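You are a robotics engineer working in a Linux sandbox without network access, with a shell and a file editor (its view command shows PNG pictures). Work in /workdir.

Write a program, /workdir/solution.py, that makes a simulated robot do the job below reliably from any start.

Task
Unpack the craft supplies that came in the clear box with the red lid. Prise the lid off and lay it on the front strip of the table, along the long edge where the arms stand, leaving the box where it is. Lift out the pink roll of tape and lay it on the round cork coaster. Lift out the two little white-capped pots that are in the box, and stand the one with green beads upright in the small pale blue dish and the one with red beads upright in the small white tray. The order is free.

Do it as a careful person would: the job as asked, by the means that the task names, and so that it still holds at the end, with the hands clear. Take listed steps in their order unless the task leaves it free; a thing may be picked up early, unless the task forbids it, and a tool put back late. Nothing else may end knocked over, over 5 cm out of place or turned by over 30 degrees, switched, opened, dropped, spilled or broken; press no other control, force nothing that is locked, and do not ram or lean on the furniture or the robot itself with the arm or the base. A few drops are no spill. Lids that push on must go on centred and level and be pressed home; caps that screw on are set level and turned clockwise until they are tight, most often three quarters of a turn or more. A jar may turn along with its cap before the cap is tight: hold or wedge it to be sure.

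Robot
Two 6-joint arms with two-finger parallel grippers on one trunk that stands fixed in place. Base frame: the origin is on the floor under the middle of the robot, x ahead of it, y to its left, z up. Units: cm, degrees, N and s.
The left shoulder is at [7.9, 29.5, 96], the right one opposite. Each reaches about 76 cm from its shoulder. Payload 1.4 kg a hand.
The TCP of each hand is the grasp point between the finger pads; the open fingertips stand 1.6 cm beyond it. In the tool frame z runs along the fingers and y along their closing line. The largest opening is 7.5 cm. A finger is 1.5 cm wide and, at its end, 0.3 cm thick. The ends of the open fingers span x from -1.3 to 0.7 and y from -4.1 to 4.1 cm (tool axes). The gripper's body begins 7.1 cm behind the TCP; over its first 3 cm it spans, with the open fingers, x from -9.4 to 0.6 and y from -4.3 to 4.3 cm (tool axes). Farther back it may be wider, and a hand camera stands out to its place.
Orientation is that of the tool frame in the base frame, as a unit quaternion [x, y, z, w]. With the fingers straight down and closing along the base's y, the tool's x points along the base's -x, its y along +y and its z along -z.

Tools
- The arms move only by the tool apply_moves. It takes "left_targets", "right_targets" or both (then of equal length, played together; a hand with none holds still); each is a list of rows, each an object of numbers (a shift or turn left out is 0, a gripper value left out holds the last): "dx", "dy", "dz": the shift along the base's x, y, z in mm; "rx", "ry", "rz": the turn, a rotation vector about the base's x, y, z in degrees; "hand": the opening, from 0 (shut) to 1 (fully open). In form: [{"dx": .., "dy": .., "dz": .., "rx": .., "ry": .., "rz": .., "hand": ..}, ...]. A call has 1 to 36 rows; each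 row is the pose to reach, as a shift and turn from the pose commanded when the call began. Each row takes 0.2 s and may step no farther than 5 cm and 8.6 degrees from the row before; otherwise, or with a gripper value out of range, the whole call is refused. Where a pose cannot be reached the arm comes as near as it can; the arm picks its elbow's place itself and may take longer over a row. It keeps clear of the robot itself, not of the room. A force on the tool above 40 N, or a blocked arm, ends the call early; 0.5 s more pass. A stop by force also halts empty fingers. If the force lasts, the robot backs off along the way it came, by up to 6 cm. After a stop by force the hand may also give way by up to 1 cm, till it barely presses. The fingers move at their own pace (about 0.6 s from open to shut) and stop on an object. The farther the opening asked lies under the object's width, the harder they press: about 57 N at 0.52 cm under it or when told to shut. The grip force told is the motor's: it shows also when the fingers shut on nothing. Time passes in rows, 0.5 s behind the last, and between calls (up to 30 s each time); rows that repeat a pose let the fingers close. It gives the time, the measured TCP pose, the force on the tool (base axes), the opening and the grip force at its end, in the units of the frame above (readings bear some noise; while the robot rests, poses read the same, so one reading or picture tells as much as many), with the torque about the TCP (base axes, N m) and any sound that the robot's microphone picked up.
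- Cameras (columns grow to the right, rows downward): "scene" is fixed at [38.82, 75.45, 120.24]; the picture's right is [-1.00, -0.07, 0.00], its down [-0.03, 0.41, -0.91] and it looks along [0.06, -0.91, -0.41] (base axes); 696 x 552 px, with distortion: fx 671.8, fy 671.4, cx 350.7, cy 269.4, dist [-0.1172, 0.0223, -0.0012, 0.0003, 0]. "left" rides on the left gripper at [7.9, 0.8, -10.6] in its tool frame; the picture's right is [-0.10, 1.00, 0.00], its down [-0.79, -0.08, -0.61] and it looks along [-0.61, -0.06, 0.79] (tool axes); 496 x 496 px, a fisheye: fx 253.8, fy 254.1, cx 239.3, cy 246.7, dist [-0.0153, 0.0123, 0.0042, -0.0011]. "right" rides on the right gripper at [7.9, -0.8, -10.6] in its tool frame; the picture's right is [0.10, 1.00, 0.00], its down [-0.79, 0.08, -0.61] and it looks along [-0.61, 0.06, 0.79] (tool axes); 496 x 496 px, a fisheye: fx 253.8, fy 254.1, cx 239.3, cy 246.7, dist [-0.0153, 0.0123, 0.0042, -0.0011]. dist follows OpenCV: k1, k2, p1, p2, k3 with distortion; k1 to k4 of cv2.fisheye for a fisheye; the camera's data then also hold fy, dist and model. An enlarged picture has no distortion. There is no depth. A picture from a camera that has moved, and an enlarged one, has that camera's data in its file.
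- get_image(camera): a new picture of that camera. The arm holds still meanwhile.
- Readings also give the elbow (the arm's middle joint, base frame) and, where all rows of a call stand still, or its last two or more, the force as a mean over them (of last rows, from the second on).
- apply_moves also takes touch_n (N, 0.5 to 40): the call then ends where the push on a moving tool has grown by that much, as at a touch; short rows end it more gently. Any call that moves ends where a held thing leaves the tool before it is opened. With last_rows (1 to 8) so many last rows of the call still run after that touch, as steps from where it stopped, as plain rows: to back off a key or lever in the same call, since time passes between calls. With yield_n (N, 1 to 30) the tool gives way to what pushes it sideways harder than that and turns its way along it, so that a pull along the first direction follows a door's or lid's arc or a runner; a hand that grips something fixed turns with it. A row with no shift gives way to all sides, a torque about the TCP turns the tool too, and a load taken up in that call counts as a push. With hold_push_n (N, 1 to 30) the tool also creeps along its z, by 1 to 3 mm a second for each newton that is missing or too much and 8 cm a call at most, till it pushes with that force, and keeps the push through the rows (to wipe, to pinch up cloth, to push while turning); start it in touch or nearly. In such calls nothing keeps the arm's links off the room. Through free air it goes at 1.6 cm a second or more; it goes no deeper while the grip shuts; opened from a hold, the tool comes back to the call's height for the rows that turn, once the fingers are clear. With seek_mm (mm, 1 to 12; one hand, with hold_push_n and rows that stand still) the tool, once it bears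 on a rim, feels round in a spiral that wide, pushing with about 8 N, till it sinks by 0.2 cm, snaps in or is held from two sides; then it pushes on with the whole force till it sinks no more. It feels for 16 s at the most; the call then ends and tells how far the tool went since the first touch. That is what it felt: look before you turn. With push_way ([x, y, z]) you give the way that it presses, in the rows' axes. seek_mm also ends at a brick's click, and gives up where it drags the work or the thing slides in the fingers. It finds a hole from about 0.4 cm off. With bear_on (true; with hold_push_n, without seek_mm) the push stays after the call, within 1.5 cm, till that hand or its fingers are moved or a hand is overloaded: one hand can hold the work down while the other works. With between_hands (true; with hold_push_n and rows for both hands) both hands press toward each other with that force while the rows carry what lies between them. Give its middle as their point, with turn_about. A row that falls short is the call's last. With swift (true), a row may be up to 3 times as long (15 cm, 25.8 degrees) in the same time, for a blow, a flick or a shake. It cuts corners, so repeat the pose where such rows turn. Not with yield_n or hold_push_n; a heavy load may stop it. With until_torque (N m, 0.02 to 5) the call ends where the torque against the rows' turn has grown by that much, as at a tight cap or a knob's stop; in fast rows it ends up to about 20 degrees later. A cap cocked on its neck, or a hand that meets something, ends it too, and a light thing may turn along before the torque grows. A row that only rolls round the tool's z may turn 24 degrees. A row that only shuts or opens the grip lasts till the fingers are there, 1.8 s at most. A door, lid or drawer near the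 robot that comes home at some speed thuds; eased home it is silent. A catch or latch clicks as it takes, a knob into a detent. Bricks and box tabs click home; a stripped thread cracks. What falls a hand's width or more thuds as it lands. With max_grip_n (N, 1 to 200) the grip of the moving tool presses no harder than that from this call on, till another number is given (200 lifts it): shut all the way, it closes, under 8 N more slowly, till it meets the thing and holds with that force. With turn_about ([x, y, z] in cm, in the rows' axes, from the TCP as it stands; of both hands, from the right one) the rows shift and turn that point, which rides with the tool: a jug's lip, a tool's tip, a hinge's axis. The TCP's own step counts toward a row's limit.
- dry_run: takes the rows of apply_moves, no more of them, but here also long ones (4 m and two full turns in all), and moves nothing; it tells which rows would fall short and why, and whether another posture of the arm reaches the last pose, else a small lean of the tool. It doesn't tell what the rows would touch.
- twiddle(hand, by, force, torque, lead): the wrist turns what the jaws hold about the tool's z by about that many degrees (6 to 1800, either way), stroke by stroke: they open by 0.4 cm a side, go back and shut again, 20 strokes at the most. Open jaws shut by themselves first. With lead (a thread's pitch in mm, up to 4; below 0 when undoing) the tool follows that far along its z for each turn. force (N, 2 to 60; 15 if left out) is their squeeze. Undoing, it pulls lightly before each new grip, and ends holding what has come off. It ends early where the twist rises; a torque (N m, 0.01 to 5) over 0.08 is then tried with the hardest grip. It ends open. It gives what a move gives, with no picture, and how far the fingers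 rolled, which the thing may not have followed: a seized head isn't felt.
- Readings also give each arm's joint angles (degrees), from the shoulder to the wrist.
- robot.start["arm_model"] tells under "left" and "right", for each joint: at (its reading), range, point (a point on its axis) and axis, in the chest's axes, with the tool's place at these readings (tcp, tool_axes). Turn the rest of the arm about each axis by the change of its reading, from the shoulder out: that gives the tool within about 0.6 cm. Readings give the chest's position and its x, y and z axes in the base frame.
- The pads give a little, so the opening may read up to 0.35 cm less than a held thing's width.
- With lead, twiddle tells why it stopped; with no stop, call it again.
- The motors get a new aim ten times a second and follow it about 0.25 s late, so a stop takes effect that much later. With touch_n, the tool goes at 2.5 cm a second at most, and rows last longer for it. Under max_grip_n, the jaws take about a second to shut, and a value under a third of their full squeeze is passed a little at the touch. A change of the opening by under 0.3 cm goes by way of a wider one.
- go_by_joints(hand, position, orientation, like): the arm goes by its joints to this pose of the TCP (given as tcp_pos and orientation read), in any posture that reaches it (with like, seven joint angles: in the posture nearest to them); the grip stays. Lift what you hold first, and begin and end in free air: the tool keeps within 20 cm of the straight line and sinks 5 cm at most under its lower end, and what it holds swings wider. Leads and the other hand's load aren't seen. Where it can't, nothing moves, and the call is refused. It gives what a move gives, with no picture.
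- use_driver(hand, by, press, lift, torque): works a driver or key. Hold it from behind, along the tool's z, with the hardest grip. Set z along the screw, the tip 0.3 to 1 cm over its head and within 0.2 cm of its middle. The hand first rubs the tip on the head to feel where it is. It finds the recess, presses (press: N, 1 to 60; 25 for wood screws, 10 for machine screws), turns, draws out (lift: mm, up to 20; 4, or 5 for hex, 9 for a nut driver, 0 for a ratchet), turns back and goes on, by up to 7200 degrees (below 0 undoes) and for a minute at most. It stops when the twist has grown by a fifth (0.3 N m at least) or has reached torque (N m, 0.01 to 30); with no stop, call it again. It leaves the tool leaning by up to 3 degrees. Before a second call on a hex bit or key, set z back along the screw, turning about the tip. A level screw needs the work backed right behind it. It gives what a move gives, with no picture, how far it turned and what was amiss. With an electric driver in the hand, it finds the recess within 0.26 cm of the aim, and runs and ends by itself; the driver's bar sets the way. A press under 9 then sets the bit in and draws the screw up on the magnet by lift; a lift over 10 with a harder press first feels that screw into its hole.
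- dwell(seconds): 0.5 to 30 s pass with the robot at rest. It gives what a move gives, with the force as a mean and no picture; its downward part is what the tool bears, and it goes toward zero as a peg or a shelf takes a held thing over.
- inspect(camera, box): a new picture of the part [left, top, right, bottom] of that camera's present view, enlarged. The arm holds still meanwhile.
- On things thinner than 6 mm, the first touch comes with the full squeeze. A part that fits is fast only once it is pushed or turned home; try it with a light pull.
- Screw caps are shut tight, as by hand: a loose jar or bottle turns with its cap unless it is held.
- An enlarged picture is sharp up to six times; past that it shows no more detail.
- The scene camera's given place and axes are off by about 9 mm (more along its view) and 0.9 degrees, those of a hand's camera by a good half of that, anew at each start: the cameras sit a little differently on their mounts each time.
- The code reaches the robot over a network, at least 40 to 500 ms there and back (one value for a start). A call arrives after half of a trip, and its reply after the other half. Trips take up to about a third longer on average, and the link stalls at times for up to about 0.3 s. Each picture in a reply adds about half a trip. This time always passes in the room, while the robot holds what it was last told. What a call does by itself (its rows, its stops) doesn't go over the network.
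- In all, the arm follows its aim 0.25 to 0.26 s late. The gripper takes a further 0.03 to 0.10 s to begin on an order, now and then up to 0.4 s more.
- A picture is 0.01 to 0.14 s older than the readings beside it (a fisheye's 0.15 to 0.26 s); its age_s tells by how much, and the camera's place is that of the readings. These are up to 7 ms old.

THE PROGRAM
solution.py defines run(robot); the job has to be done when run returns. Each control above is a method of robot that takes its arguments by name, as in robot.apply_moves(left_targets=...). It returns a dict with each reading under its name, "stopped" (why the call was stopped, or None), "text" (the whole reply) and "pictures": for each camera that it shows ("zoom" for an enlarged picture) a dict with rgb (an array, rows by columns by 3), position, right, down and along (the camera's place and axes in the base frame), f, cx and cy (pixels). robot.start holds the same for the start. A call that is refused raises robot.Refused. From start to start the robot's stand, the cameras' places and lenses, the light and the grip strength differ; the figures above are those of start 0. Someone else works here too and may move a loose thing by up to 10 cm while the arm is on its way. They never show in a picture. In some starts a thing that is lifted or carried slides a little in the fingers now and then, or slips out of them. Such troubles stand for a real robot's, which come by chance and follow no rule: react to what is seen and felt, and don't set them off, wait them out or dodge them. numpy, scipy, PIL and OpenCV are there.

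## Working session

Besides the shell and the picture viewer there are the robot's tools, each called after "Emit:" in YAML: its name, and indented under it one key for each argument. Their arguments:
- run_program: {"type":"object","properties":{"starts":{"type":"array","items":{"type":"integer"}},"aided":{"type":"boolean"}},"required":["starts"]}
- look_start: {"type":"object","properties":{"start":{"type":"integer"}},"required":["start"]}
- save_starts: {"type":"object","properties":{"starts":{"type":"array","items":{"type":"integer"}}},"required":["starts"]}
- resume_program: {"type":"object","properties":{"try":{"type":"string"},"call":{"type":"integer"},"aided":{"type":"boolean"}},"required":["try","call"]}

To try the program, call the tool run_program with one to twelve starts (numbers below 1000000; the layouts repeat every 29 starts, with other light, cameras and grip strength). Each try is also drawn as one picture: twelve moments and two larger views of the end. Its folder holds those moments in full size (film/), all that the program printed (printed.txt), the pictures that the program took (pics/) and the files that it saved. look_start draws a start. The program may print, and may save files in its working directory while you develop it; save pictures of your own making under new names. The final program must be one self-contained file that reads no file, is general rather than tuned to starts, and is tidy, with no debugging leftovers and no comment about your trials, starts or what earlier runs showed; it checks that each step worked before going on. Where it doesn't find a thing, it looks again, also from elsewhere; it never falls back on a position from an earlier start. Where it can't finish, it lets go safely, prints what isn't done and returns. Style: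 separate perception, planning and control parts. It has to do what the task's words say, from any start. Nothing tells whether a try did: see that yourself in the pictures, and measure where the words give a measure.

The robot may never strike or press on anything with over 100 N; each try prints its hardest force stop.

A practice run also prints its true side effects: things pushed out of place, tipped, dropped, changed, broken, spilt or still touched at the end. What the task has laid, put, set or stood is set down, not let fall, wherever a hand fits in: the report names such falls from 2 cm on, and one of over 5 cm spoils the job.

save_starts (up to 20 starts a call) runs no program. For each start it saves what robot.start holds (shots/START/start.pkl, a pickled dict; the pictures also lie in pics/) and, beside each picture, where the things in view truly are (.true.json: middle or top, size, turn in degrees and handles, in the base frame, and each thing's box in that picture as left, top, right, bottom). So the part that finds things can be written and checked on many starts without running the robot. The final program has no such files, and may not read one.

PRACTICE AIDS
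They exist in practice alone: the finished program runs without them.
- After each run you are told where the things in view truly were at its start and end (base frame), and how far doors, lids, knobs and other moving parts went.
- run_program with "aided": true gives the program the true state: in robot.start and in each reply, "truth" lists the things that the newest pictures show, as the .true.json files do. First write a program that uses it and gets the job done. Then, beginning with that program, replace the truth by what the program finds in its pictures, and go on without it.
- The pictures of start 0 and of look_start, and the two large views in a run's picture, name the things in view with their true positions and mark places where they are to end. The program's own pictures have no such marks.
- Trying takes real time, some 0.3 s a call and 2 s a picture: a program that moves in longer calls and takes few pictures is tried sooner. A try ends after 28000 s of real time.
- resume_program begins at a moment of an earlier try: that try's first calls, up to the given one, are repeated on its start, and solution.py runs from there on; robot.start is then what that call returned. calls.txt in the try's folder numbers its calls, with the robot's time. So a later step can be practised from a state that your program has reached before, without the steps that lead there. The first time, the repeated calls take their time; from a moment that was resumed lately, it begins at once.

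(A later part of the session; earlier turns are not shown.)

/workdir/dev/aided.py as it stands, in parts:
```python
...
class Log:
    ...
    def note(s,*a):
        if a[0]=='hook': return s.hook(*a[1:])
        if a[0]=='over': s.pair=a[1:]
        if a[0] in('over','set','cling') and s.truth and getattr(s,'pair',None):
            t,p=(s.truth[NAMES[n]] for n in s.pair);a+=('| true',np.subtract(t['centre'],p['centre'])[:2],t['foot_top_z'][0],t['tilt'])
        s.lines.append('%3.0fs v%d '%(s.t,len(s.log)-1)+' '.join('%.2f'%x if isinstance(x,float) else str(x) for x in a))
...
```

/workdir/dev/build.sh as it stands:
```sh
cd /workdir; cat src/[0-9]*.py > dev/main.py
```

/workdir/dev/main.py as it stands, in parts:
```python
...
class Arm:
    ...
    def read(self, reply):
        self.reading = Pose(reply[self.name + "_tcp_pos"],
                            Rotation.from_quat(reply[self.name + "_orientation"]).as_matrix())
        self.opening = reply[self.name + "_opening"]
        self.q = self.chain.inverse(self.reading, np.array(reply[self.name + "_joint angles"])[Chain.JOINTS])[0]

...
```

```bash
cd /workdir && cat src/3_ctl.py src/4_plan.py
```

```text
# ======================================================================================
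# Control
# ======================================================================================

class Chain:
    """Kinematics of one arm."""

    JOINTS = [0, 1, 3, 4, 5, 6]      # of the seven readings, those that belong to a real joint

    def __init__(self, model, chest):
        self.rest, self.range = (np.array(model[k], float)[self.JOINTS] for k in ("at", "range"))
        self.points = chest @ np.array(model["point"])[self.JOINTS]
        self.axes = unit(np.array(model["axis"])[self.JOINTS]) @ chest.R.T
        self.tool = chest @ Pose(model["tcp"], Rotation.from_matrix(np.array(model["tool_axes"]).T).as_matrix())

    def forward(self, q):
        """The tool's pose and its Jacobian (per radian)."""
        frame, points, axes = Pose(), [], []
        for point, axis, spin in zip(self.points, self.axes, turn(self.axes * (q - self.rest)[:, None])):
            points.append(frame @ point)
            axes.append(frame.R @ axis)
            frame = frame @ Pose(point - spin @ point, spin)
        tool = frame @ self.tool
        return tool, np.vstack([np.cross(axes, tool.p - np.array(points)).T, np.array(axes).T])

    def within(self, q, margin):
        return np.clip(q, self.range[:, 0] + margin, self.range[:, 1] - margin)

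    def inverse(self, goal, q, margin=0.0):
        """Joint angles that come nearest to the goal, and by how much they miss it."""
        weight = np.array([1, 1, 1, 10, 10, 10.0])
        for _ in range(30):
            tool, jacobian = self.forward(q)
            error = np.r_[goal.p - tool.p, np.radians(rotvec(goal.R @ tool.R.T))] * weight
            if np.linalg.norm(error) < 2e-3:
                break
            jacobian = jacobian * weight[:, None]
            step = np.degrees(np.linalg.solve(jacobian.T @ jacobian + 0.05 * np.eye(6), jacobian.T @ error))
            moved = self.within(q + step * min(1, 15 / np.abs(step).max()), margin)
            if np.abs(moved - q).max() < 1e-3:
                break
            q = moved
        return q, float(np.linalg.norm(error))


class Arm:
    """One arm: where it truly is, and what must be commanded to get it somewhere."""

    DEAD_BAND = np.array([0.2, 0.62, 0.4, 0.3, 0.4, 0.25])     # lag of each joint by friction
    STIFFNESS = np.array([75, 75, 75, 10, 30, 10.0])           # N m per radian

    def __init__(self, name, reply):
        self.name, self.side = name, 1 if name == "left" else -1
        chest = Pose(reply["chest position"], Rotation.from_matrix(np.array(reply["chest axes"]).T).as_matrix())
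        self.chain = Chain(reply["arm_model"][name], chest)
        self.error = Pose()          # the true tool in the frame of the read one
        self.mount = Pose()          # the true camera from the given one, in the tool frame
        self.sag = np.zeros(6)       # the joints' steady lag, learnt on the way
        self.read(reply)
        self.commanded = self.reading

    def read(self, reply):
        self.reading = Pose(reply[self.name + "_tcp_pos"],
                            Rotation.from_quat(reply[self.name + "_orientation"]).as_matrix())
        self.opening = reply[self.name + "_opening"]
        self.q = self.chain.inverse(self.reading, np.array(reply[self.name + "_joint angles"])[Chain.JOINTS])[0]

    @property
    def pose(self):
        return self.reading @ self.error

    @property
    def shoulder(self):
        return self.chain.points[0]

    def view(self, picture):
        view = View(picture, self.pose @ self.mount @ self.reading.inv())
        view.hide_gripper(self.pose, self.opening)
        return view

    def correct(self, fix):
        """Take in that the tool is truly at `fix @ pose`."""
        self.error = self.reading.inv() @ fix @ self.pose

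    def reaches(self, *poses):
        q = self.chain.rest
        for pose in poses:
            q, miss = self.chain.inverse(pose, q, margin=2.5)
            if miss > 0.05:
                return False
        return True

    def commands(self, path, loads=None):
        """Poses to command for a path, leading each joint by its friction, sag and load.

        A load is a force and the point of the tool at which it is to be exerted.
        """
        q, slack, out = self.q, self.q, []
        self.lead = np.zeros(6)
        for k, pose in enumerate(path):
            q = self.chain.inverse(pose @ self.error.inv(), q)[0]
            slack = np.clip(slack, q - 0.15, q + 0.15)
            self.lead = (q - slack) / 0.15
            aim = q + self.sag + self.DEAD_BAND * self.lead
            if loads is not None:
                force, point = loads[k]
                jacobian = self.chain.forward(q)[1]
                torque = jacobian.T @ np.r_[force, np.cross(pose.R @ point, force)] / 100
                aim = aim + np.degrees(torque / self.STIFFNESS)
            out.append(self.chain.forward(self.chain.within(aim, 0.3))[0])
        return out

    def learn_sag(self):
        """After a move through free air: what of the joints' lag is not friction."""
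        lag = self.chain.inverse(self.commanded, self.q)[0] - self.q
        self.sag = np.where(np.abs(self.lead) > 0.99,
                            0.4 * self.sag + 0.6 * (lag - self.DEAD_BAND * self.lead),
                            np.clip(self.sag, lag - 1.2 * self.DEAD_BAND, lag + 1.2 * self.DEAD_BAND))


class Rig:
    """The robot's controls: both arms, the cameras and the microphone."""

    MAX_ROWS = 36

    def __init__(self, robot):
        self.robot = robot
        self.arms = [Arm(name, robot.start) for name in ("left", "right")]
        self.sounds = []

    def take(self, reply):
        for arm in self.arms:
            if arm.name + "_tcp_pos" in reply:
                arm.read(reply)
        for line in reply["text"].splitlines():
            if line.startswith("heard"):
                self.sounds += re.findall(r"[a-z]+", line)[1:]
        return reply

    def picture(self, camera):
        return self.take(self.robot.get_image(camera=camera))["pictures"][camera]

    def look(self, arm):
        return arm.view(self.picture(arm.name))

    def play(self, commands, openings=None, **options):
        """Run equally long lists of commanded poses. Returns why it stopped early, or None."""
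        rows, last = [], {arm: arm.commanded for arm in commands}
        for poses in zip(*commands.values()):
            row = dict(zip(commands, poses))
            count = max(last[arm].steps_to(row[arm], 4.8, 8.3) for arm in row)
            rows += [{arm: last[arm].toward(row[arm], (k + 1) / count) for arm in row} for k in range(count)]
            last = row
        for first in range(0, len(rows), self.MAX_ROWS):
            chunk = rows[first:first + self.MAX_ROWS]
            targets = {arm.name + "_targets": [self.row(arm, row[arm], (openings or {}).get(arm)) for row in chunk]
                       for arm in commands}
            reply = self.take(self.robot.apply_moves(**targets, **options))
            for arm in commands:
                arm.commanded = chunk[-1][arm]
                if reply["stopped"] or arm.name + " hand out of reach" in reply["text"]:
                    arm.commanded, arm.sag, arm.lead = arm.reading, np.zeros(6), np.zeros(6)
            if reply["stopped"]:
                return reply["stopped"]
        return None

    @staticmethod
    def row(arm, pose, opening):
        numbers = np.r_[10 * (pose.p - arm.commanded.p), rotvec(pose.R @ arm.commanded.R.T)]
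        row = dict(zip(("dx", "dy", "dz", "rx", "ry", "rz"), map(float, numbers)))
        if opening is not None:
            row["hand"] = min(1.0, opening / FULL_OPENING)
        return row

    def move(self, goals, step=3.0, opening=None, exact=False, touching=False):
        """Straight moves of one or both arms. `exact` takes up what is left of the way;
        `touching` says that something may be in the way."""
        for _ in range(3 if exact else 1):
            count = max(arm.pose.steps_to(goal, step, 6) for arm, goal in goals.items())
            commands = {arm: arm.commands([arm.pose.toward(goal, (k + 1) / count) for k in range(count)])
                        for arm, goal in goals.items()}
            stopped = self.play(commands, dict.fromkeys(goals, opening))
            if stopped:
                return stopped
            short = max(np.linalg.norm(arm.pose.p - goal.p) for arm, goal in goals.items())
            if not touching:
                if short > 3:
                    return "the arm fell short of its aim"
                for arm in goals:
                    arm.learn_sag()
            if short < 0.15:
                break
        return None

    def grip(self, arm, opening, force=200):
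        """Work the fingers, with the arm at rest."""
        return self.play({arm: [arm.commanded] * 4}, {arm: opening}, max_grip_n=force)


# ======================================================================================
# Planning
# ======================================================================================

FINGERS_DOWN = np.diag([-1.0, 1.0, -1.0])


def pointing(yaw, tilt):
    """Fingers down, leaning out by `tilt` toward `yaw`, and closing across that way."""
    return yawed(yaw) @ turn([0, -tilt, 0]) @ FINGERS_DOWN


def tool_at(point, axes, tool_point=TIP):
    return Pose(point - axes @ tool_point, axes)


def rest_pose(arm):
    return Pose(arm.shoulder * [1, 1, 0] + [22, 3 * arm.side, arm.shoulder[2] + 4], pointing(0, 0))


def lookout(arm, target, height, tilt=20, yaw=None):
    """A pose over the target from which the camera sees it clear of the fingers, or None."""
    outward = heading(target - arm.shoulder)
    for back in (0, 5, 10, 15):
        spot = target + height * UP - yawed(outward) @ [back, 0, 0]
        for lean in range(tilt, 50, 5):
            pose = tool_at(spot, pointing(outward / 2 if yaw is None else yaw, lean))
            if arm.reaches(pose):
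                return pose
    return None


PRISE_OPENING = 4.6
PRISE_LEVEL = -0.95                  # of the fingertips, from the lid's middle: just under its edge
PRISE_WEIGHT = 3.0                   # with which each bears down, so that the box can't roll


def lever_tip(arm):
    """The inner edge of the lower fingertip of a hand that comes from its side of the box."""
    return TIP + [0, arm.side * PRISE_OPENING / 2, 0]


def lever_pose(arm, lid, out, up, pitch):
    """That fingertip beside the lid's long side, `out` and `up` from the lid's middle."""
    axes = lid.R @ turn([-arm.side * (90 - pitch), 0, 0]) @ FINGERS_DOWN
    return tool_at(lid @ [0, arm.side * out, up], axes, lever_tip(arm))


@dataclass
class Grasp:
    arm: Arm
    hold: Pose           # the tool in the frame of the thing, turned by `yaw`
    yaw: float
    opening: float

    def at(self, point):
        return Pose(point, yawed(self.yaw)) @ self.hold

    @property
    def foot(self):
        """The pose of the held thing."""
        return self.arm.pose @ self.hold.inv()


def plan_lid_grasp(arms, lid):
    """A pinch of the raised rim from above, on the arm's own side of the lid."""
    for tilt in range(0, 31, 5):
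        for arm in sorted(arms, key=lambda arm: apart(arm.shoulder, lid.p)):
            hold = tool_at(np.array([0, arm.side * LID_RIM, LID_RECESS]), pointing(0, tilt))
            grasp = Grasp(arm, hold, wrap(lid.yaw, 180), 2.5)
            if arm.reaches(grasp.at(lid.p), grasp.at(lid.p).raised(5)):
                return grasp
    return None


def lid_spots(edge, grasp):
    """Places for the held lid on the front strip, lengthwise along the edge, nearest first."""
    side = grasp.arm.side
    spots = [edge @ Pose([LID_HALF[1] + 2.2, side * offset, LID_LYING], yawed(-90 * side)) for offset in range(19, 40, 4)]
    return [spot for spot in spots if grasp.arm.reaches(spot @ grasp.hold, (spot @ grasp.hold).raised(7))]


def gripper_points(arm, opening):
    """Points on the hull of the fingers, the gripper's body and the camera, in the tool frame."""
    points = [[x, side * (opening / 2 + thick), TIP[2] - d]
              for d in np.arange(0, 8.1, 0.5) for side in (1, -1) for thick in (0, 0.3 + 0.32 * d)
              for x in np.linspace(0.7, -0.5 - 0.72 * d, 3)]
    points += [[x, y, z] for x in (0.6, -4.4, -9.4) for y in np.linspace(-4.3, 4.3, 5) for z in (-7.1, -10)]
    points += [[7.9 + x, 0.8 * arm.side + y, -10.6 + z] for x in (-1.5, 1.5) for y in (-1.5, 1.5) for z in (-1.5, 1.5)]
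    return np.array(points)


def room_to_box(points, box):
    """How far the points stay from the walls of the open box."""
    local = box.inv() @ points
    height = np.clip(local[:, 2] / BOX_HEIGHT, 0, 1)
    corner = np.abs(local[:, :2]) - np.c_[4.6 + 0.6 * height, 1.1 + 0.5 * height]
    outward = np.linalg.norm(np.maximum(corner, 0), axis=1) + np.minimum(corner.max(1), 0) - 2.4
    sideways = np.maximum(-outward, outward - 0.5)
    return float(np.maximum(sideways, local[:, 2] - BOX_HEIGHT).min())


def room_to_thing(points, name, foot):
    radius, height = body_of(name).max(0)[[0, 2]]
    offset = points - foot
    return float(np.maximum(np.hypot(offset[:, 0], offset[:, 1]) - radius, offset[:, 2] - height).min())


def room(grasp, foot, name, scene):
    """The least clearance of the open hand round a thing and on its way up from there.
    Brushing the box's wall does less harm than meeting another thing, and counts for less."""
    points = grasp.at(foot) @ gripper_points(grasp.arm, grasp.opening)
    points = np.vstack([points + lift * UP for lift in (0, 1.5, 3)])
    return min([room_to_box(points, scene["box"]) + 0.6]
               + [room_to_thing(points, other, scene[other].p) for other in PLACES
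                  if other != name and other in scene.things])


def plan_release(grasp, name, foot, scene):
    """The grasp, turned so that the held thing can be set down with its foot there; or None."""
    outward = heading(foot - grasp.arm.shoulder)
    for yaw in sorted(outward + np.arange(-90, 91, 10), key=lambda yaw: abs(yaw - 0.8 * outward)):
        turned = replace(grasp, yaw=yaw)
        if room(turned, foot, name, scene) > 1.3 and grasp.arm.reaches(turned.at(foot), turned.at(foot).raised(5)):
            return turned
    return None


def plan_grasp(arms, name, places, scene):
    """The grasp with most room that also lets the same hand set the thing down at these places.

    A pot is taken by its cap. The open fingers don't fit round the tape in the box,
    so it is taken by its wall, with one finger in the hole.
    """
    foot, options = scene[name].p, []
    for arm in arms:
        outward = heading(foot - arm.shoulder)
        for yaw in wrap(scene["box"].yaw, 15) + np.arange(-105, 106, 15):
            for tilt in range(15, 46, 5):
                if name in POTS:
                    holds = [tool_at((POT_HEIGHT - CAP_HEIGHT / 2) * UP, pointing(0, tilt), np.array([-0.6, 0, 0.2]))]
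                else:
                    holds = [tool_at(np.array([0, side * 1.6, 0.35]), pointing(0, tilt)) for side in (1, -1)]
                for hold in holds:
                    grasp = Grasp(arm, hold, yaw, 4.2 if name in POTS else 2.5)
                    free = min(room(grasp, foot, name, scene), 0.8 if name in POTS else 1.4)
                    options.append((free - 0.012 * tilt - 0.001 * abs(yaw - outward), grasp))
    options.sort(key=lambda option: -option[0])
    hopeless = set()
    for _, grasp in options:
        key, pose = (grasp.arm, tuple(grasp.hold.p)), grasp.at(foot)
        if key not in hopeless and grasp.arm.reaches(pose, pose.raised(7)):
            if all(plan_release(grasp, name, scene.floor(scene[place].p), scene) for place in places):
                return grasp
            hopeless.add(key)
    return None
```

```bash
cd /workdir && cat src/5_job.py
```

```text
# ======================================================================================
# The job
# ======================================================================================

class Trouble(Exception):
    """A step did not work."""


TITLES = {"red": "pot of red beads", "green": "pot of green beads", "tape": "roll of tape"}


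class Worker:
    """Moves that both halves of the job use."""

    TRAVEL_HEIGHT = 12.0             # of the tool over the table: a held pot then clears the box

    def __init__(self, rig, scene):
        self.rig, self.arms, self.scene = rig, rig.arms, scene

    def persist(self, troubles):
        """Take step after step till nothing is left to do or too many have gone wrong."""
        for _ in range(troubles + 6):
            try:
                if not self.step():
                    return
            except (Trouble, self.rig.robot.Refused) as trouble:
                print("A step failed:", trouble)
                troubles -= 1
                if not troubles:
                    return

    def clear_hands(self):
        for arm in self.arms:
            with suppress(Trouble, self.rig.robot.Refused):
                self.rest(arm)

    def move_both(self, goals, **options):
        stopped = self.rig.move(goals, **options)
        if stopped:
            raise Trouble(stopped)

    def move(self, arm, goal, **options):
        self.move_both({arm: goal}, **options)

    def rise(self, arm):
        missing = self.scene.table + self.TRAVEL_HEIGHT - arm.pose.p[2]
        if missing > 0.8:
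            self.move(arm, arm.pose.raised(missing), step=1.5)

    def travel(self, arm, goal, opening=None, step=2.5, exact=False):
        """With the other arm out of the way: up, over the things on the table, and down."""
        for other in self.arms:
            if other is not arm:
                self.rest(other)
        if apart(arm.pose.p, goal.p) > 2.5:
            self.rise(arm)
            missing = self.scene.table + self.TRAVEL_HEIGHT - goal.p[2]
            if missing > 0.8:
                self.move(arm, goal.raised(missing), step=step, opening=opening)
        self.move(arm, goal, step=step, opening=opening, exact=exact)

    def rest(self, arm):
        if apart(arm.pose.p, rest_pose(arm).p) > 4:
            self.rise(arm)
            self.move(arm, rest_pose(arm))

    def set_down(self, arm, goal):
        """Sink slowly a little past the goal, so that the load is borne, and stop pressing."""
        self.move(arm, goal.raised(-0.4), step=0.4, touching=True)
        note("set", arm.pose.p - goal.p)
        self.move(arm, arm.pose, touching=True)

    def lookouts(self, near, arms):
        """Bring a hand's camera over a place, then over others round it, one after another."""
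        for offset in ([0, 0, 0], [14, 4, 0], [10, -14, 0], [10, 18, 0], [-4, -18, 0], [-4, 18, 0]):
            target = np.r_[near[:2], self.scene.table] + offset
            for arm in sorted(arms, key=lambda arm: apart(arm.shoulder, target)):
                pose = lookout(arm, target, 17)
                if pose:
                    self.travel(arm, pose)
                    yield arm
                    break


class LidWork(Worker):
    """Prises the lid off and lays it on the front strip."""

    def __init__(self, rig, scene, lid):
        super().__init__(rig, scene)
        self.lid, self.edge = lid, None
        self.pushes = [22, 25, 28, 28]

    @property
    def on_box(self):
        return self.lid.p[2] > self.scene.table + (LID_LYING + LID_SEATED) / 2

    @property
    def loose(self):
        """The lid pops as it comes loose, and snaps if it is pressed home again."""
        return [sound for sound in self.rig.sounds if sound in ("pop", "snap")][-1:] == ["pop"]

    def see(self, arm, sure=False):
        """Look for the lid. On the box it is level and at a known height, which corrects the arm."""
        view = self.rig.look(arm)
        lid = (find_lid(view, self.lid.p[2], self.lid, sure)
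               or find_lid(view, self.scene.table + (LID_LYING if self.on_box else LID_SEATED)))
        if lid is None:
            return None
        self.lid = lid
        if self.on_box:
            level = turn(np.degrees(np.cross(lid.R[:, 2], UP)))
            fix = Pose(arm.pose.p - level @ arm.pose.p, level)
            fix = fix.raised(self.scene.table + (LID_LOOSE if self.loose else LID_SEATED) - (fix @ lid).p[2])
            note("lid", arm.name, (fix @ lid).p, lid.yaw, "fix", rotvec(level), (fix @ arm.pose).p[2] - arm.pose.p[2])
            arm.correct(fix)
            view.pose, lid = fix @ view.pose, fix @ lid
            self.scene.things["box"] = Pose([*lid.p[:2], self.scene.table], yawed(lid.yaw))
        self.lid = Pose(lid.p, yawed(wrap(lid.yaw, 180)))
        return view

    def search(self):
        for arm in self.lookouts(self.lid.p, self.arms):
            view = self.see(arm)
            if view:
                return view
        raise Trouble("the lid is nowhere to be seen")

    def close_in(self):
        """Bring both hands beside the lid, fingers toward it. Returns the lid as each sees it."""
        lids = dict.fromkeys(self.arms, self.lid)
        for arm in self.arms:
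            self.rise(arm)
        self.move_both({arm: lever_pose(arm, self.lid, 10, 8, 10) for arm in self.arms}, opening=PRISE_OPENING)
        for out, up, sure in ((8, 3.2, False), (6.5, 1.2, True)):
            self.move_both({arm: lever_pose(arm, lids[arm], out, up, 10) for arm in self.arms})
            for arm in self.arms:
                if not self.see(arm, sure):
                    self.withdraw(lids)
                    self.search()
                    raise Trouble("the lid was not where it was expected")
                if apart(self.lid.p, lids[arm].p) > 3:
                    self.withdraw(lids)
                    raise Trouble("the box has been moved")
                lids[arm] = self.lid
        return lids

    def withdraw(self, lids):
        self.move_both({arm: lever_pose(arm, lids[arm], 10, 8, 45) for arm in self.arms})

    def prise(self):
        """Set a fingertip of each hand against the box's wall under the lid's edge, and tip the
        hands up: the fingers lever the lid off while their tips hold the box down between them."""
        lids = self.close_in()
        push = self.pushes.pop(0) if len(self.pushes) > 1 else self.pushes[0]
        drift = dict.fromkeys(self.arms, 0.0)

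        def poses(out, up, pitch):
            return {arm: lever_pose(arm, lids[arm], out, up, pitch) for arm in self.arms}

        def tips():
            return np.array([lids[arm].inv() @ (arm.pose @ lever_tip(arm)) for arm in self.arms])

        def press(shares, pitches):
            commands = {}
            for arm in self.arms:
                path = [lever_pose(arm, lids[arm] @ Pose([-share * drift[arm], 0, 0]), BOX_WALL, PRISE_LEVEL, pitch)
                        for share, pitch in zip(shares, pitches)]
                forces = [lids[arm].R @ [0, -arm.side * push * share, -PRISE_WEIGHT * share ** 2] for share in shares]
                commands[arm] = arm.commands(path, [(force, lever_tip(arm)) for force in forces])
            stopped = self.rig.play(commands)
            note("press", pitches[-1], stopped, tips().ravel(), self.rig.sounds)
            return stopped

        pitch, ramp = 10, np.linspace(0, 1, 7)[1:]
        try:
            self.move_both(poses(5.6, -1.5, pitch), exact=True)
            self.move_both(poses(4.5, -1.5, pitch), step=0.4, touching=True)
            self.move_both(poses(4.3, PRISE_LEVEL, pitch), step=0.3, touching=True)
            note("under", tips().ravel())
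            stopped = press(ramp, [pitch] * 6)
            set_at = tips()
            while pitch < (41 if self.loose else 48) and not stopped and np.ptp((tips() - set_at)[:, 2]) < 0.9:
                for arm, tip in zip(self.arms, tips()):
                    drift[arm] += 0.7 * tip[0]
                stopped = press([1] * 6, pitch + 7.8 * ramp)
                pitch += 7.8
            if not stopped:
                press(1 - ramp, [pitch] * 6)
        finally:
            self.rig.move(poses(6.5, -1.0, pitch), step=0.3)
            self.withdraw(lids)

    def find_spot(self, grasp):
        """Look at the table's front edge, and choose a free place along it."""
        arm = grasp.arm
        for back, aside in ((9, 13), (5, 20), (14, 16)):
            over = self.scene["box"].p + [-back, aside * arm.side, 16]
            self.travel(arm, tool_at(over, pointing(0, 5)), grasp.opening)
            view = self.see(arm) or self.rig.look(arm)
            self.edge = find_front_edge(view, self.scene["box"].p, self.scene.table) or self.edge
            for spot in lid_spots(self.edge, grasp) if self.edge else []:
                if is_bare(view, spot.raised(-LID_LYING), LID_HALF[:2] + 1.2):
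                    return spot
        raise Trouble("no free place was seen on the table's front strip")

    def lift(self):
        """Pinch the lid's rim and lift it. Returns the grasp and where the lid is to go."""
        grasp = plan_lid_grasp(self.arms, self.lid)
        if grasp is None:
            raise Trouble("the lid is out of reach")
        arm, spot = grasp.arm, self.find_spot(grasp)
        for height, sure in ((5, False), (1.5, True)):
            aim = self.lid
            self.travel(arm, (aim @ grasp.hold).raised(height), grasp.opening, exact=sure)
            seen = self.see(arm, sure)
            if not seen:
                self.search()
            if not seen or apart(self.lid.p, aim.p) > 2.5:
                raise Trouble("the lid was not where it was expected")
        pose = self.lid @ grasp.hold
        self.move(arm, pose.raised(0.9), exact=True)
        self.move(arm, pose.raised(-0.15), step=0.4, touching=True)
        note("lid down", arm.pose.p - pose.p)
        self.rig.grip(arm, 0)
        note("lid grip", arm.opening, self.rig.sounds)
        if not self.loose or not 0.7 < arm.opening < 1.6:
            self.rig.grip(arm, grasp.opening)
            raise Trouble("the lid's rim was missed" if self.loose else "the lid snapped home again")
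        self.move(arm, pose.raised(2.8), step=0.4)
        return grasp, spot

    def lay(self):
        grasp, spot = self.lift()
        arm, pose = grasp.arm, spot @ grasp.hold
        try:
            if self.on_box:
                self.move(arm, (self.lid @ Pose([0, 13 * arm.side, 2.8])) @ grasp.hold, step=1.5)
            self.move(arm, pose.raised(2.2), step=1.5)
            self.move(arm, pose.raised(1.0), step=1)
            self.set_down(arm, pose.raised(-0.2))
        finally:
            self.lid = grasp.foot
            self.rig.grip(arm, grasp.opening)
        self.move(arm, arm.pose.raised(7), step=1.5)
        if not self.see(arm):
            self.search()
        note("lid laid", self.edge.inv() @ self.lid.p)

    def undone(self):
        laid = not self.on_box and self.edge and LID_HALF[1] < (self.edge.inv() @ self.lid.p)[0] < LID_HALF[1] + 5
        return [] if laid else ["lid on the front strip"]

    def step(self):
        if not self.undone():
            return False
        if self.on_box and not self.loose:
            self.prise()
            if not self.loose:
                raise Trouble("the lid has not come loose")
        else:
            self.lay()
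        return True


class Unpacking(Worker):
    """Takes the pots and the tape out of the box and sets them down at their places."""

    def __init__(self, rig, scene):
        super().__init__(rig, scene)
        self.held = None             # the name of what is in a hand, and the grasp
        self.unsure = set(SHAPES) - {"box"}      # what has to be seen (again) before it counts
        self.beads_seen = False
        self.tries = dict.fromkeys(PLACES, 0)

    def look(self, arm, wanted=()):
        view, name = self.rig.look(arm), None
        if self.held:
            name, grasp = self.held
            view.hide(grasp.foot @ body_of(name, 0.4))
        first = not set(POTS) <= set(self.scene.things)
        fix, seen = self.scene.update(view, arm.pose.p, wanted, name)
        note("look", arm.name, sorted(seen), (fix @ arm.pose).p - arm.pose.p, rotvec(fix.R))
        arm.correct(fix)
        self.unsure -= seen
        if first and set(POTS) <= seen:
            green, red = (beads(view, self.scene[pot].p, self.scene.colour(view))[0] for pot in POTS)
            if green > red:
                self.scene.swap_pots()
        return seen

    def survey(self, names):
        """Look from above, and then from elsewhere, till all these things have been seen."""
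        missing = set(names)
        near = np.mean([self.scene[name if name in self.scene.things else "box"].p for name in names], axis=0)
        for arm in self.lookouts(near, [self.held[1].arm] if self.held else self.arms):
            missing -= self.look(arm, missing)
            if not missing:
                return
        raise Trouble("not seen: " + ", ".join(sorted(missing)))

    def approach(self, name, plan, heights):
        """Come down over a thing by stages, looking at each, and follow it if it has been moved.
        The hand's shadow may hide a pot's cap at the last stage."""
        for _ in range(4):
            grasp = plan()
            if grasp is None:
                raise Trouble(f"no way to reach the {name}")
            note("plan", name, grasp.arm.name, grasp.yaw, np.degrees(np.arccos(-grasp.hold.R[2, 2])))
            for height in heights:
                aim, first = self.scene.floor(self.scene[name].p), height == heights[0]
                self.travel(grasp.arm, grasp.at(aim).raised(height), None if self.held else grasp.opening, exact=not first)
                seen = name in self.look(grasp.arm, [name] if first else [])
                if not seen and (first or name not in POTS):
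                    self.survey([name])
                    break
                if apart(self.scene[name].p, aim) > (1.8 if first else 1.0):
                    break
            else:
                return grasp
        raise Trouble(f"could not settle over the {name}")

    def pick_up(self, name):
        low = 3.8 if name in POTS else 7.2
        own = [PLACES[name]]
        either = [PLACES[pot] for pot in POTS] if name in POTS and not self.beads_seen else own
        grasp = self.approach(name, lambda: plan_grasp(self.arms, name, either, self.scene)
                              or plan_grasp(self.arms, name, own, self.scene), (low + 4, low))
        arm, pose = grasp.arm, grasp.at(self.scene[name].p)
        self.move(arm, pose.raised(low), exact=True)
        self.move(arm, pose, step=0.8, touching=True)
        note("down", arm.pose.p - pose.p, "room", room(grasp, self.scene[name].p, name, self.scene))
        if arm.pose.p[2] - pose.p[2] > 0.9:
            raise Trouble(f"the fingers met something on their way down to the {name}")
        self.rig.grip(arm, 0, 14)
        note("grip", arm.opening)
        self.held = name, replace(grasp, hold=Pose(self.scene[name].p, yawed(grasp.yaw)).inv() @ Pose(arm.pose.p, pose.R))
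        if not self.holding:
            raise Trouble(f"the fingers missed the {name}")
        self.move(arm, arm.pose.raised(self.scene.table + 7.6 - self.scene[name].p[2]), step=1, exact=True)

    @property
    def holding(self):
        name, grasp = self.held
        return 2.4 < grasp.arm.opening < 3.4 if name in POTS else 0.4 < grasp.arm.opening < 1.5

    def check_beads(self):
        """Through the box's wall the beads' colour is faint, but in the hand it is plain."""
        name, grasp = self.held
        view = self.rig.look(grasp.arm)
        redness = beads(view, grasp.foot.p, self.scene.colour(view))[0]
        note("beads", name, redness)
        seen = "red" if redness > 0.11 else "green"
        self.beads_seen = True
        if seen != name:
            self.scene.swap_pots()
            self.held = seen, grasp

    def put_down(self):
        name, grasp = self.held
        place = PLACES[name]
        grasp = self.approach(place, lambda: plan_release(grasp, name, self.scene.floor(self.scene[place].p), self.scene), (7.3, 3))
        foot = self.scene.floor(self.scene[place].p)
        self.move(grasp.arm, grasp.at(foot).raised(1.3), step=1, exact=True)
        if not self.holding:
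            raise Trouble(f"the {name} has slipped from the fingers")
        note("over", name, place)
        self.set_down(grasp.arm, grasp.at(foot))
        self.let_go()
        self.look(grasp.arm)

    def let_go(self):
        """Open the fingers and rise. Should the thing cling to a finger, strip it off on its floor."""
        (name, grasp), arm = self.held, self.held[1].arm
        foot, pose = grasp.foot, arm.pose
        self.scene.things[name], self.held = Pose(self.scene.floor(foot.p)), None
        self.unsure.add(name)
        self.rig.grip(arm, grasp.opening + 0.6 * (name in POTS))
        for depth in (1.0, 1.5, 2.0):
            before, body = self.rig.look(arm), grasp.foot @ body_of(name)
            self.move(arm, pose.raised(1.8), step=0.6, touching=True)
            alike = likeness(before, self.rig.look(arm), body)
            note("cling", alike, arm.pose.p - pose.p)
            if alike < 0.75:
                break
            self.move(arm, pose.raised(-depth), step=0.4, touching=True)
        self.move(arm, pose.raised(8), step=1.5)

    def put_back(self, foot):
        """Set the held thing down where it was taken from, or just let go if it is lost."""
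        name, grasp = self.held
        if self.holding:
            self.travel(grasp.arm, grasp.at(foot).raised(1.3), step=1.2, exact=True)
            self.set_down(grasp.arm, grasp.at(foot))
            self.let_go()
        else:
            self.held = None
            self.rig.grip(grasp.arm, grasp.opening)

    def transfer(self, name):
        self.tries[name] += 1
        try:
            self.pick_up(name)
            if name in POTS:
                self.check_beads()
            self.put_down()
        except Trouble:
            self.unsure |= set(PLACES)
            raise
        finally:
            if self.held:
                self.put_back(self.scene[self.held[0]].p)

    def in_place(self, name):
        return not {name, PLACES[name]} & self.unsure and self.scene.holder(self.scene[name].p) == PLACES[name]

    def undone(self):
        return [f"{TITLES[name]} at the {place}" for name, place in PLACES.items() if not self.in_place(name)]

    def step(self):
        """Move the next thing. After the last one, all are looked at once more."""
        if self.unsure:
            with suppress(Trouble):
                self.survey(self.unsure)
        ready = [name for name in PLACES if not self.in_place(name) and not {name, PLACES[name]} & self.unsure]
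        if ready:
            self.transfer(min(ready, key=self.tries.get))
            if all(self.scene.holder(self.scene[name].p) == PLACES[name] for name in PLACES if name in self.scene.things):
                self.unsure = set(SHAPES) - {"box"}
        elif self.unsure:
            raise Trouble("not seen: " + ", ".join(sorted(self.unsure)))
        return bool(ready)


def first_sight(rig):
    """Calibrate the hands' cameras and find the lid on its box, from elsewhere if need be."""
    pictures = rig.robot.start["pictures"]
    for arm in rig.arms:
        mount, error = fit_camera_mount(pictures[arm.name], arm.pose, arm.opening)
        note("mount", mount.p, error)
        arm.mount = mount if error < 0.6 else Pose()
    shoulder = rig.arms[0].shoulder[2]
    for ahead, aside in ((10, -8), (18, 8), (0, 5), (0, 0)):
        views = [View(pictures["scene"])] + [arm.view(pictures[arm.name]) for arm in rig.arms]
        lids = [lid for lid in (find_lid_below(view, shoulder) for view in views) if lid]
        if lids:
            return Pose(np.median([lid.p for lid in lids], axis=0), yawed(wrap(lids[-1].yaw, 180)))
        rig.move({arm: Pose(rest_pose(arm).p + [ahead, aside * arm.side, 0], pointing(0, 15)) for arm in rig.arms})
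        pictures = {camera: rig.picture(camera) for camera in ("scene", "left", "right")}
    return None


def run(robot):
    rig = Rig(robot)
    lid = first_sight(rig)
    if lid is None:
        print("Nothing is done: the box with the red lid was not found.")
        return
    scene = Scene(lid.p[2] - LID_SEATED)
    scene.things["box"] = Pose([*lid.p[:2], scene.table], lid.R)
    note("hook", rig, scene)
    lid_work, unpacking = LidWork(rig, scene, lid), Unpacking(rig, scene)
    lid_work.persist(8)
    if not lid_work.on_box:
        unpacking.persist(10)
    unpacking.clear_hands()
    left = lid_work.undone() + unpacking.undone()
    print("Not done: " + ", ".join(left) if left else "All is done.")
```

```bash
cd /workdir && cat dev/aided.py && cat solution.py && ls dev runs && for s in 10 12; do echo "=== $s"; cat runs/024_start$s/printed.txt | head -20; cat runs/024_start$s/notes.txt | cut -c1-220; done
```

```text
import main,pickle,traceback
from main import *
np.set_printoptions(precision=2,suppress=True,linewidth=200)
NAMES=dict(green='pot of green drills',red='pot of red drills',tape='roll of washi tape',dish='small glazed dish',tray='white drill tray',coaster='round cork coaster',box='food box',lid='lid')
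class Log:
    def __init__(s,robot):
        s.truth={t['name']:t for t in robot.start.get('truth') or []};s.log=[];s.lines=[];s.t=0
    def hook(s,rig,scene):
        take=rig.take
        def take2(r):
            s.t=r.get('time',s.t)
            for t in r.get('truth') or []:
                o=s.truth.get(t['name'])
                if o and t['name'] in NAMES.values() and (np.linalg.norm(np.subtract(o['centre'],t['centre']))>.25 or abs(o['tilt']-t['tilt'])>3) and (t['foot_top_z'][0]<74.8 or t['tilt']>8): s.note('   TRUE',t['name'],t['centre'],t['yaw'],t['tilt'])
                s.truth[t['name']]=t
            ex=[l for l in r['text'].split('\n') if l and not l.startswith(('left_','right_','time','chest','left joints allow','right joints allow','heard: pop','stops so far','stopped'))]
            if (ex and not r.get('pictures')) or r['stopped']:s.note('TXT',r['stopped'],ex)
            return take(r)
        def look2(arm):
            pic=rig.picture(arm.name);v=arm.view(pic)
            s.log.append(dict(cam=arm.name,png=cv2.imencode('.png',pic['rgb'])[1],pic={k:x for k,x in pic.items() if k!='rgb'},pose=(v.pose.p,v.pose.R),tool=(arm.pose.p,arm.pose.R),read=(arm.reading.p,arm.reading.R),opening=arm.opening,truth=dict(s.truth),table=scene.table,box=(scene['box'].p,scene['box'].R),things={n:(p.p.copy(),p.R) for n,p in scene.things.items()},line=len(s.lines)))
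            return v
        rig.take=take2;rig.look=look2
    def note(s,*a):
        if a[0]=='hook': return s.hook(*a[1:])
        if a[0]=='over': s.pair=a[1:]
        if a[0] in('over','set','cling') and s.truth and getattr(s,'pair',None):
            t,p=(s.truth[NAMES[n]] for n in s.pair);a+=('| true',np.subtract(t['centre'],p['centre'])[:2],t['foot_top_z'][0],t['tilt'])
        s.lines.append('%3.0fs v%d '%(s.t,len(s.log)-1)+' '.join('%.2f'%x if isinstance(x,float) else str(x) for x in a))
    def dump(s):
        pickle.dump(s.log,open('views.pkl','wb'));open('notes.txt','w').write('\n'.join(s.lines)+'\n')
def run(robot,job=None):
    L=Log(robot);main.note=L.note
    def pr(*a):L.note('PRINT',*a);print(*a)
    main.print=pr
    try:(job or main.run)(robot)
    except Exception:pr(traceback.format_exc()[-400:])
    L.dump()
import sys;sys.path.insert(0,'/workdir/dev')
from aided import run
dev:
__pycache__
aided.py
build.sh
calib.py
ctl.py
ctl2.py
det.py
det2.py
edge.py
exp.py
kin.py
last.sh
main.py
mont.py
replay.py
show.py
t.py
util.py
vis.py
vl.py

runs:
003_start0
003_start14
004_start14
005_start1
005_start14
006_start14
007_start21
008_start21
009_start21
010_start21
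011_start21
012_start21
013_start21
014_start21
015_start21
016_start0
017_start0
018_start0
019_start0
019_start1
020_start2
020_start3
020_start4
020_start5
020_start6
020_start7
020_start8
020_start9
021_start8
022_start8
023_start5
023_start9
024_start10
024_start11
024_start12
024_start13
024_start15
024_start18
=== 10
A step failed: the fingers met something on their way down to the red
All is done.
  0s v-1 mount [ 0.94  0.42 -0.88] 0.14
  0s v-1 mount [ 0.21 -0.34  0.08] 0.18
  6s v0 lid left [35.68  1.74 79.73] 0.48 fix [2.72 0.05 0.  ] -0.65
  6s v1 lid right [35.79  2.39 79.73] 0.85 fix [0.02 1.42 0.  ] -0.22
  8s v2 lid left [35.1   1.53 79.73] 0.66 fix [0.2  0.29 0.  ] 0.16
  8s v3 lid right [35.83  2.49 79.73] 0.68 fix [-0.21  0.06  0.  ] 0.06
 14s v3    TRUE food box [36.0, 1.6, 77.0] 1.00 0
 14s v3    TRUE roll of washi tape [31.5, 1.6, 75.1] -89.00 0
 15s v3 under [ 0.12  4.67 -1.21 -0.   -4.68 -1.53]
 17s v3    TRUE roll of washi tape [31.7, 1.4, 75.3] -88.00 2
 17s v3 press 10 None [-0.13  4.34 -1.31  0.1  -4.32 -1.28] []
 19s v3    TRUE roll of washi tape [31.5, 1.6, 75.1] -89.00 0
 19s v3 press 17.80 None [ 0.09  4.2  -1.08  0.02 -4.27 -1.46] []
 21s v3 press 25.60 None [ 0.27  4.11 -1.02  0.09 -4.2  -1.38] []
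 23s v3 press 33.40 None [ 0.4   4.04 -1.03  0.16 -4.09 -1.32] []
 25s v3 press 41.20 None [ 0.51  3.95 -1.07  0.24 -4.   -1.41] []
 27s v3 press 49.00 None [ 0.61  3.95 -1.18  0.33 -3.91 -1.37] ['pop']
 29s v3    TRUE food box [35.7, 1.8, 77.0] 2.00 0
 29s v3    TRUE roll of washi tape [31.2, 1.8, 75.1] -88.00 0
 29s v3    TRUE pot of green drills [35.9, 1.9, 76.6] -88.00 0
 29s v3    TRUE pot of red drills [40.5, 2.1, 76.6] -88.00 0
 29s v3 press 49.00 None [ 0.2   4.61 -0.91  0.12 -4.55 -1.23] ['pop']
 38s v4 lid left [36.48  2.06 79.88] 3.94 fix [ 1.33 -1.35  0.  ] 0.72
 40s v5 lid left [35.67  1.47 79.88] 3.99 fix [-5.15 -1.44  0.  ] -1.09
 44s v6 lid left [35.7   2.05 79.88] 4.09 fix [3.46 0.9  0.  ] 0.42
 49s v6 lid down [ 0.17 -0.11  0.16]
 50s v6 lid grip 1.09 ['pop']
 62s v6    TRUE lid [27.0, 21.5, 75.4] -90.00 4
 62s v6 set [ 0.05 -0.1  -0.05]
 67s v7 lid laid [ 7.1  18.5   0.78]
 72s v8 look left ['coaster', 'dish', 'green', 'red', 'tape', 'tray'] [ 0.    0.   -0.44] [ 1.17  0.57 -0.11]
 72s v8 plan red left 4.07 15.00
 77s v9 look left ['coaster', 'dish', 'green', 'red', 'tape', 'tray'] [ 0.11 -0.14  0.15] [-0.49 -0.99 -0.22]
 79s v10 look left ['green', 'red', 'tape'] [ 0.11 -0.14  0.04] [2.84 0.45 0.97]
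 85s v10    TRUE food box [35.7, 2.0, 77.1] 1.00 0
 85s v10    TRUE roll of washi tape [31.2, 2.1, 75.2] -89.00 0
 85s v10 down [ 0.22 -0.14  0.93] room 0.93
 85s v10 PRINT A step failed: the fingers met something on their way down to the red
 88s v11 look left ['coaster', 'dish', 'green', 'red', 'tape', 'tray'] [-0.23  0.18 -0.32] [-1.53  1.25 -0.18]
 88s v11 plan green left -10.93 15.00
 91s v12 look left ['coaster', 'dish', 'green', 'red', 'tape', 'tray'] [0.22 0.01 0.16] [-0.56 -0.45 -0.21]
 94s v13 look left ['green', 'tape'] [ 0.08 -0.08  0.06] [1.88 0.68 0.72]
100s v13 down [-0.02 -0.05  0.17] room 0.79
102s v13 grip 3.04
104s v14 beads green -0.06
104s v14 plan dish left -21.74 15.00
107s v15 look left ['coaster', 'dish', 'red', 'tray'] [-0.6   0.32  0.05] [-1.59  0.44  0.12]
109s v16 look left ['coaster', 'dish', 'red', 'tray'] [0.28 0.24 0.06] [-0.11  0.43  0.21]
112s v16 over green dish | true [-0.1 -0.3] 75.50 2
114s v16    TRUE pot of green drills [50.3, 1.8, 76.7] -100.00 2
114s v16 set [ 0.07 -0.08  0.09] | true [ 0.1 -0.4] 74.40 2
118s v18 cling 0.07 [-0.18  0.15  1.34] | true [ 0.1 -0.4] 74.40 0
121s v19 look left ['coaster', 'dish', 'green', 'red', 'tray'] [-0.21 -0.11 -0.14] [ 0.18 -0.02 -0.13]
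121s v19 plan tape right 94.07 15.00
129s v20 look right ['coaster', 'dish', 'green', 'red', 'tape', 'tray'] [ 0.18 -0.65 -0.25] [-1.09 -0.3   2.05]
132s v21 look right ['dish', 'red', 'tape'] [ 0.05 -0.09  0.06] [ 0.1  -0.04  0.12]
136s v21 down [-0.02  0.01 -0.04] room 1.57
139s v21    TRUE food box [36.0, 2.0, 77.0] 2.00 0
139s v21    TRUE pot of red drills [40.8, 2.5, 76.6] -88.00 0
139s v21 grip 1.01
143s v21 plan coaster right 15.53 15.00
149s v22 look right ['coaster', 'dish'] [0.88 0.83 0.03] [ 0.   -1.51 -1.41]
153s v23 look right ['coaster'] [-0.02 -0.08 -0.07] [ 0.25 -0.04 -0.  ]
155s v23 over tape coaster | true [0.1 0.1] 75.80 5
157s v23    TRUE roll of washi tape [47.8, -10.0, 75.4] -164.00 5
157s v23 set [-0.19 -0.06 -0.09] | true [-0.3 -0.1] 74.40 5
160s v23    TRUE roll of washi tape [47.8, -10.0, 75.2] -165.00 0
162s v25 cling 0.04 [-0.07 -0.1   1.53] | true [-0.3 -0.1] 74.50 0
164s v26 look right ['coaster', 'dish', 'tape'] [ 0.05 -0.12  0.07] [-0.31  0.15 -0.2 ]
164s v26 plan red left 4.07 15.00
173s v27 look left ['coaster', 'red', 'tape', 'tray'] [ 0.08 -0.11  0.08] [-0.49 -1.01  0.23]
175s v28 look left ['red'] [ 0.07 -0.26 -0.01] [ 2.86  0.38 -0.2 ]
179s v28 down [ 0.35 -0.29  0.7 ] room 0.96
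182s v28 grip 3.08
185s v29 beads red 0.21
185s v29 plan tray left -19.65 15.00
188s v30 look left ['green', 'tray'] [-1.05  0.25  0.38] [-1.36  3.04  2.92]
192s v31 look left ['dish', 'tray'] [-0.04  0.33 -0.18] [-1.19  0.01 -0.15]
194s v31 over red tray | true [ 0.2 -0.5] 75.50 4
196s v31    TRUE pot of red drills [52.3, 13.0, 76.6] -114.00 4
196s v31 set [0.06 0.04 0.1 ] | true [ 0.3 -0.5] 74.20 4
199s v31    TRUE pot of red drills [52.2, 13.1, 76.5] -113.00 0
201s v33 cling -0.08 [0.14 0.   1.62] | true [ 0.2 -0.4] 74.30 0
203s v34 look left ['dish', 'green', 'red', 'tray'] [-0.05  0.01 -0.14] [-0.18 -0.23  0.17]
206s v35 look left ['coaster', 'dish', 'green', 'red', 'tape', 'tray'] [ 0.93 -0.13  0.15] [ 1.72 -0.28 -2.5 ]
210s v35 PRINT All is done.
=== 12
A step failed: no way to reach the tray
All is done.
  0s v-1 mount [-0.59 -0.2   1.2 ] 0.15
  0s v-1 mount [ 0.29  0.08 -0.53] 0.13
  6s v0 lid left [45.76  6.21 80.79] 0.61 fix [2.25 2.58 0.  ] 1.37
  6s v1 lid right [46.36  7.69 80.79] -0.07 fix [-1.2   0.11  0.  ] 1.48
  7s v2 lid left [45.63  6.48 80.79] -0.38 fix [-1.22 -0.43  0.  ] -0.59
  7s v3 lid right [46.22  7.23 80.79] 0.57 fix [ 1.11 -0.2   0.  ] -0.24
 13s v3 under [-0.21  4.35 -1.45 -0.09 -4.37 -1.5 ]
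 15s v3 press 10 None [-0.14  3.72 -1.41 -0.28 -3.95 -1.44] []
 16s v3 press 17.80 None [-0.07  3.6  -1.43 -0.3  -3.73 -1.25] []
 19s v3 press 25.60 None [ 0.02  3.52 -1.44 -0.26 -3.43 -1.15] []
 20s v3 press 33.40 None [ 0.09  3.36 -1.43 -0.24 -3.17 -1.18] []
 22s v3 press 41.20 None [ 0.21  3.31 -1.5  -0.25 -2.86 -1.28] ['pop']
 24s v3 press 41.20 None [ 0.13  4.19 -1.23 -0.17 -3.85 -1.42] ['pop']
 34s v4 lid left [46.92  6.25 80.94] 0.39 fix [ 2.34 -0.13  0.  ] 1.97
 36s v5 lid left [46.22  5.83 80.94] 0.62 fix [-2.01  0.3   0.  ] -1.09
 39s v6 lid left [46.44  5.84 80.94] 0.69 fix [-0.35 -0.03  0.  ] -0.12
 43s v6 lid down [-0.22  0.08 -0.01]
 45s v6    TRUE roll of washi tape [41.7, 7.4, 75.1] -90.00 0
 45s v6    TRUE pot of red drills [51.0, 7.4, 76.6] -90.00 0
 45s v6 lid grip 1.06 ['pop']
 56s v6    TRUE lid [37.7, 25.5, 75.8] -90.00 3
 56s v6 set [-0.03 -0.02  0.31]
 58s v6    TRUE lid [37.5, 25.5, 75.3] -90.00 3
 60s v7 lid laid [ 7.16 18.85  0.91]
 64s v8 look left ['coaster', 'dish', 'green', 'red', 'tape', 'tray'] [ 0.    0.   -0.43] [ 0.9   0.09 -0.08]
 64s v8 plan red left 0.69 25.00
 70s v9 look left ['green', 'red', 'tape'] [-0.02 -0.11  0.02] [1.72 0.11 0.29]
 73s v10 look left ['red', 'tape'] [-0.06 -0.01  0.01] [-0.01  0.22 -0.09]
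 76s v10 down [-0.09 -0.01 -0.02] room 0.94
 78s v10 grip 3.08
 81s v11 beads red -0.00
 81s v11 plan dish left -23.89 25.00
 83s v12 look left ['coaster', 'dish', 'red', 'tray'] [-0.49  0.1  -0.81] [-1.47  1.54 -0.05]
 87s v13 look left ['dish', 'red', 'tray'] [0.51 0.13 0.79] [-0.7  -0.28 -0.61]
 89s v13 over green dish | true [0.3 0. ] 75.30 2
 91s v13    TRUE pot of green drills [60.7, 7.1, 76.7] -114.00 2
 91s v13 set [ 0.1  -0.04  0.05] | true [ 0.5 -0.1] 74.40 2
 93s v13    TRUE pot of green drills [60.9, 7.1, 76.6] -115.00 0
 95s v15 cling 0.07 [0.23 0.04 2.25] | true [ 0.7 -0.1] 74.40 0
 96s v16 look left ['coaster', 'dish', 'green', 'red', 'tray'] [-0.63  0.19 -0.84] [0.95 0.61 0.44]
 96s v16 plan tape right 105.69 20.00
106s v17 look right ['green', 'red', 'tape'] [ 1.18 -0.35  1.63] [ 0.54 -3.12 -0.86]
109s v18 look right ['red', 'tape'] [-0.52 -0.64 -1.02] [-0.75  1.24  0.16]
114s v18 down [0.08 0.06 0.67] room 1.12
116s v18 grip 0.91
120s v18 plan coaster right 24.66 20.00
126s v19 look right ['coaster'] [ 0.74 -0.7   0.05] [ 1.44 -1.53 -1.45]
129s v20 look right ['coaster'] [ 0.09 -0.33  0.09] [ 1.04 -0.84 -0.21]
133s v20 over tape coaster | true [-0.6 -0.1] 76.20 1
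134s v20    TRUE roll of washi tape [57.2, -5.2, 75.3] -171.00 1
134s v20 set [-0.74 -0.28 -0.1 ] | true [-0.8 -0.2] 74.50 1
138s v22 cling 0.53 [-0.62 -0.24  0.6 ] | true [-1.  -0.1] 74.50 0
140s v23 look right ['coaster', 'tape'] [ 0.14  0.14 -0.16] [-0.38  0.4  -0.04]
140s v23 plan red left 15.69 20.00
149s v24 look left ['coaster', 'dish', 'red', 'tape', 'tray'] [0.44 0.44 0.83] [ 1.14 -2.02 -0.98]
153s v25 look left ['red'] [ 0.01 -0.01 -0.19] [ 0.23 -0.98  0.01]
157s v25 down [ 0.11 -0.13  0.12] room 0.81
160s v25 grip 3.00
164s v26 beads red 0.22
169s v26    TRUE pot of red drills [50.8, 7.2, 76.6] -90.00 1
169s v26 set [-0.13 -0.07 -0.03] | true [-1.1 -0.2] 74.50 0
173s v28 cling 0.04 [-0.2   0.06  1.57] | true [-1.1 -0.2] 74.50 0
175s v28 PRINT A step failed: no way to reach the tray
177s v29 look left ['coaster', 'dish', 'green', 'red', 'tape', 'tray'] [ 0.17 -0.14  0.11] [0.27 1.81 0.23]
177s v29 plan red left 0.69 25.00
180s v30 look left ['coaster', 'dish', 'red'] [-0.25 -0.13 -0.04] [ 0.6  -0.63 -0.76]
182s v31 look left ['red'] [ 0.13 -0.06  0.08] [ 0.88  0.39 -0.03]
187s v31 down [-0.15 -0.06  0.28] room 0.90
189s v31 grip 3.08
192s v32 beads red 0.16
192s v32 plan tray left -12.60 25.00
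195s v33 look left ['tray'] [-0.1  -0.25  0.14] [-1.69  0.91 -0.17]
198s v34 look left ['tray'] [0.1  0.27 0.03] [-0.9   0.81  0.14]
200s v34 over red tray | true [0. 0.] 75.30 2
202s v34    TRUE pot of red drills [62.4, 18.4, 76.7] -104.00 2
202s v34 set [ 0.28 -0.01  0.28] | true [ 0.4 -0.1] 74.40 2
204s v34    TRUE pot of red drills [62.6, 18.4, 76.5] -104.00 0
206s v36 cling -0.25 [ 0.26 -0.03  2.1 ] | true [ 0.6 -0.1] 74.30 0
207s v37 look left ['green', 'red', 'tray'] [-0.04  0.01  0.02] [0.69 0.73 0.6 ]
210s v38 look left ['coaster', 'dish', 'green', 'red', 'tape', 'tray'] [ 0.24  0.01 -0.26] [ 0.78 -1.32  0.25]
214s v38 PRINT All is done.
```

```bash
cd /workdir && cp solution.py dev/wrapper.py && cat > dev/final.sh <<'EOF'
cd /workdir; cat src/[0-9]*.py | grep -v 'note(' > solution.py; python -c "import ast;ast.parse(open('/workdir/solution.py').read())" && wc -l solution.py
EOF
cat > dev/devsol.sh <<'EOF'
cd /workdir; sh dev/build.sh; cp dev/wrapper.py solution.py
EOF
sh dev/final.sh; python -m pyflakes solution.py 2>&1 | head
```

```text
1481 solution.py
python3.13: No module named pyflakes
```

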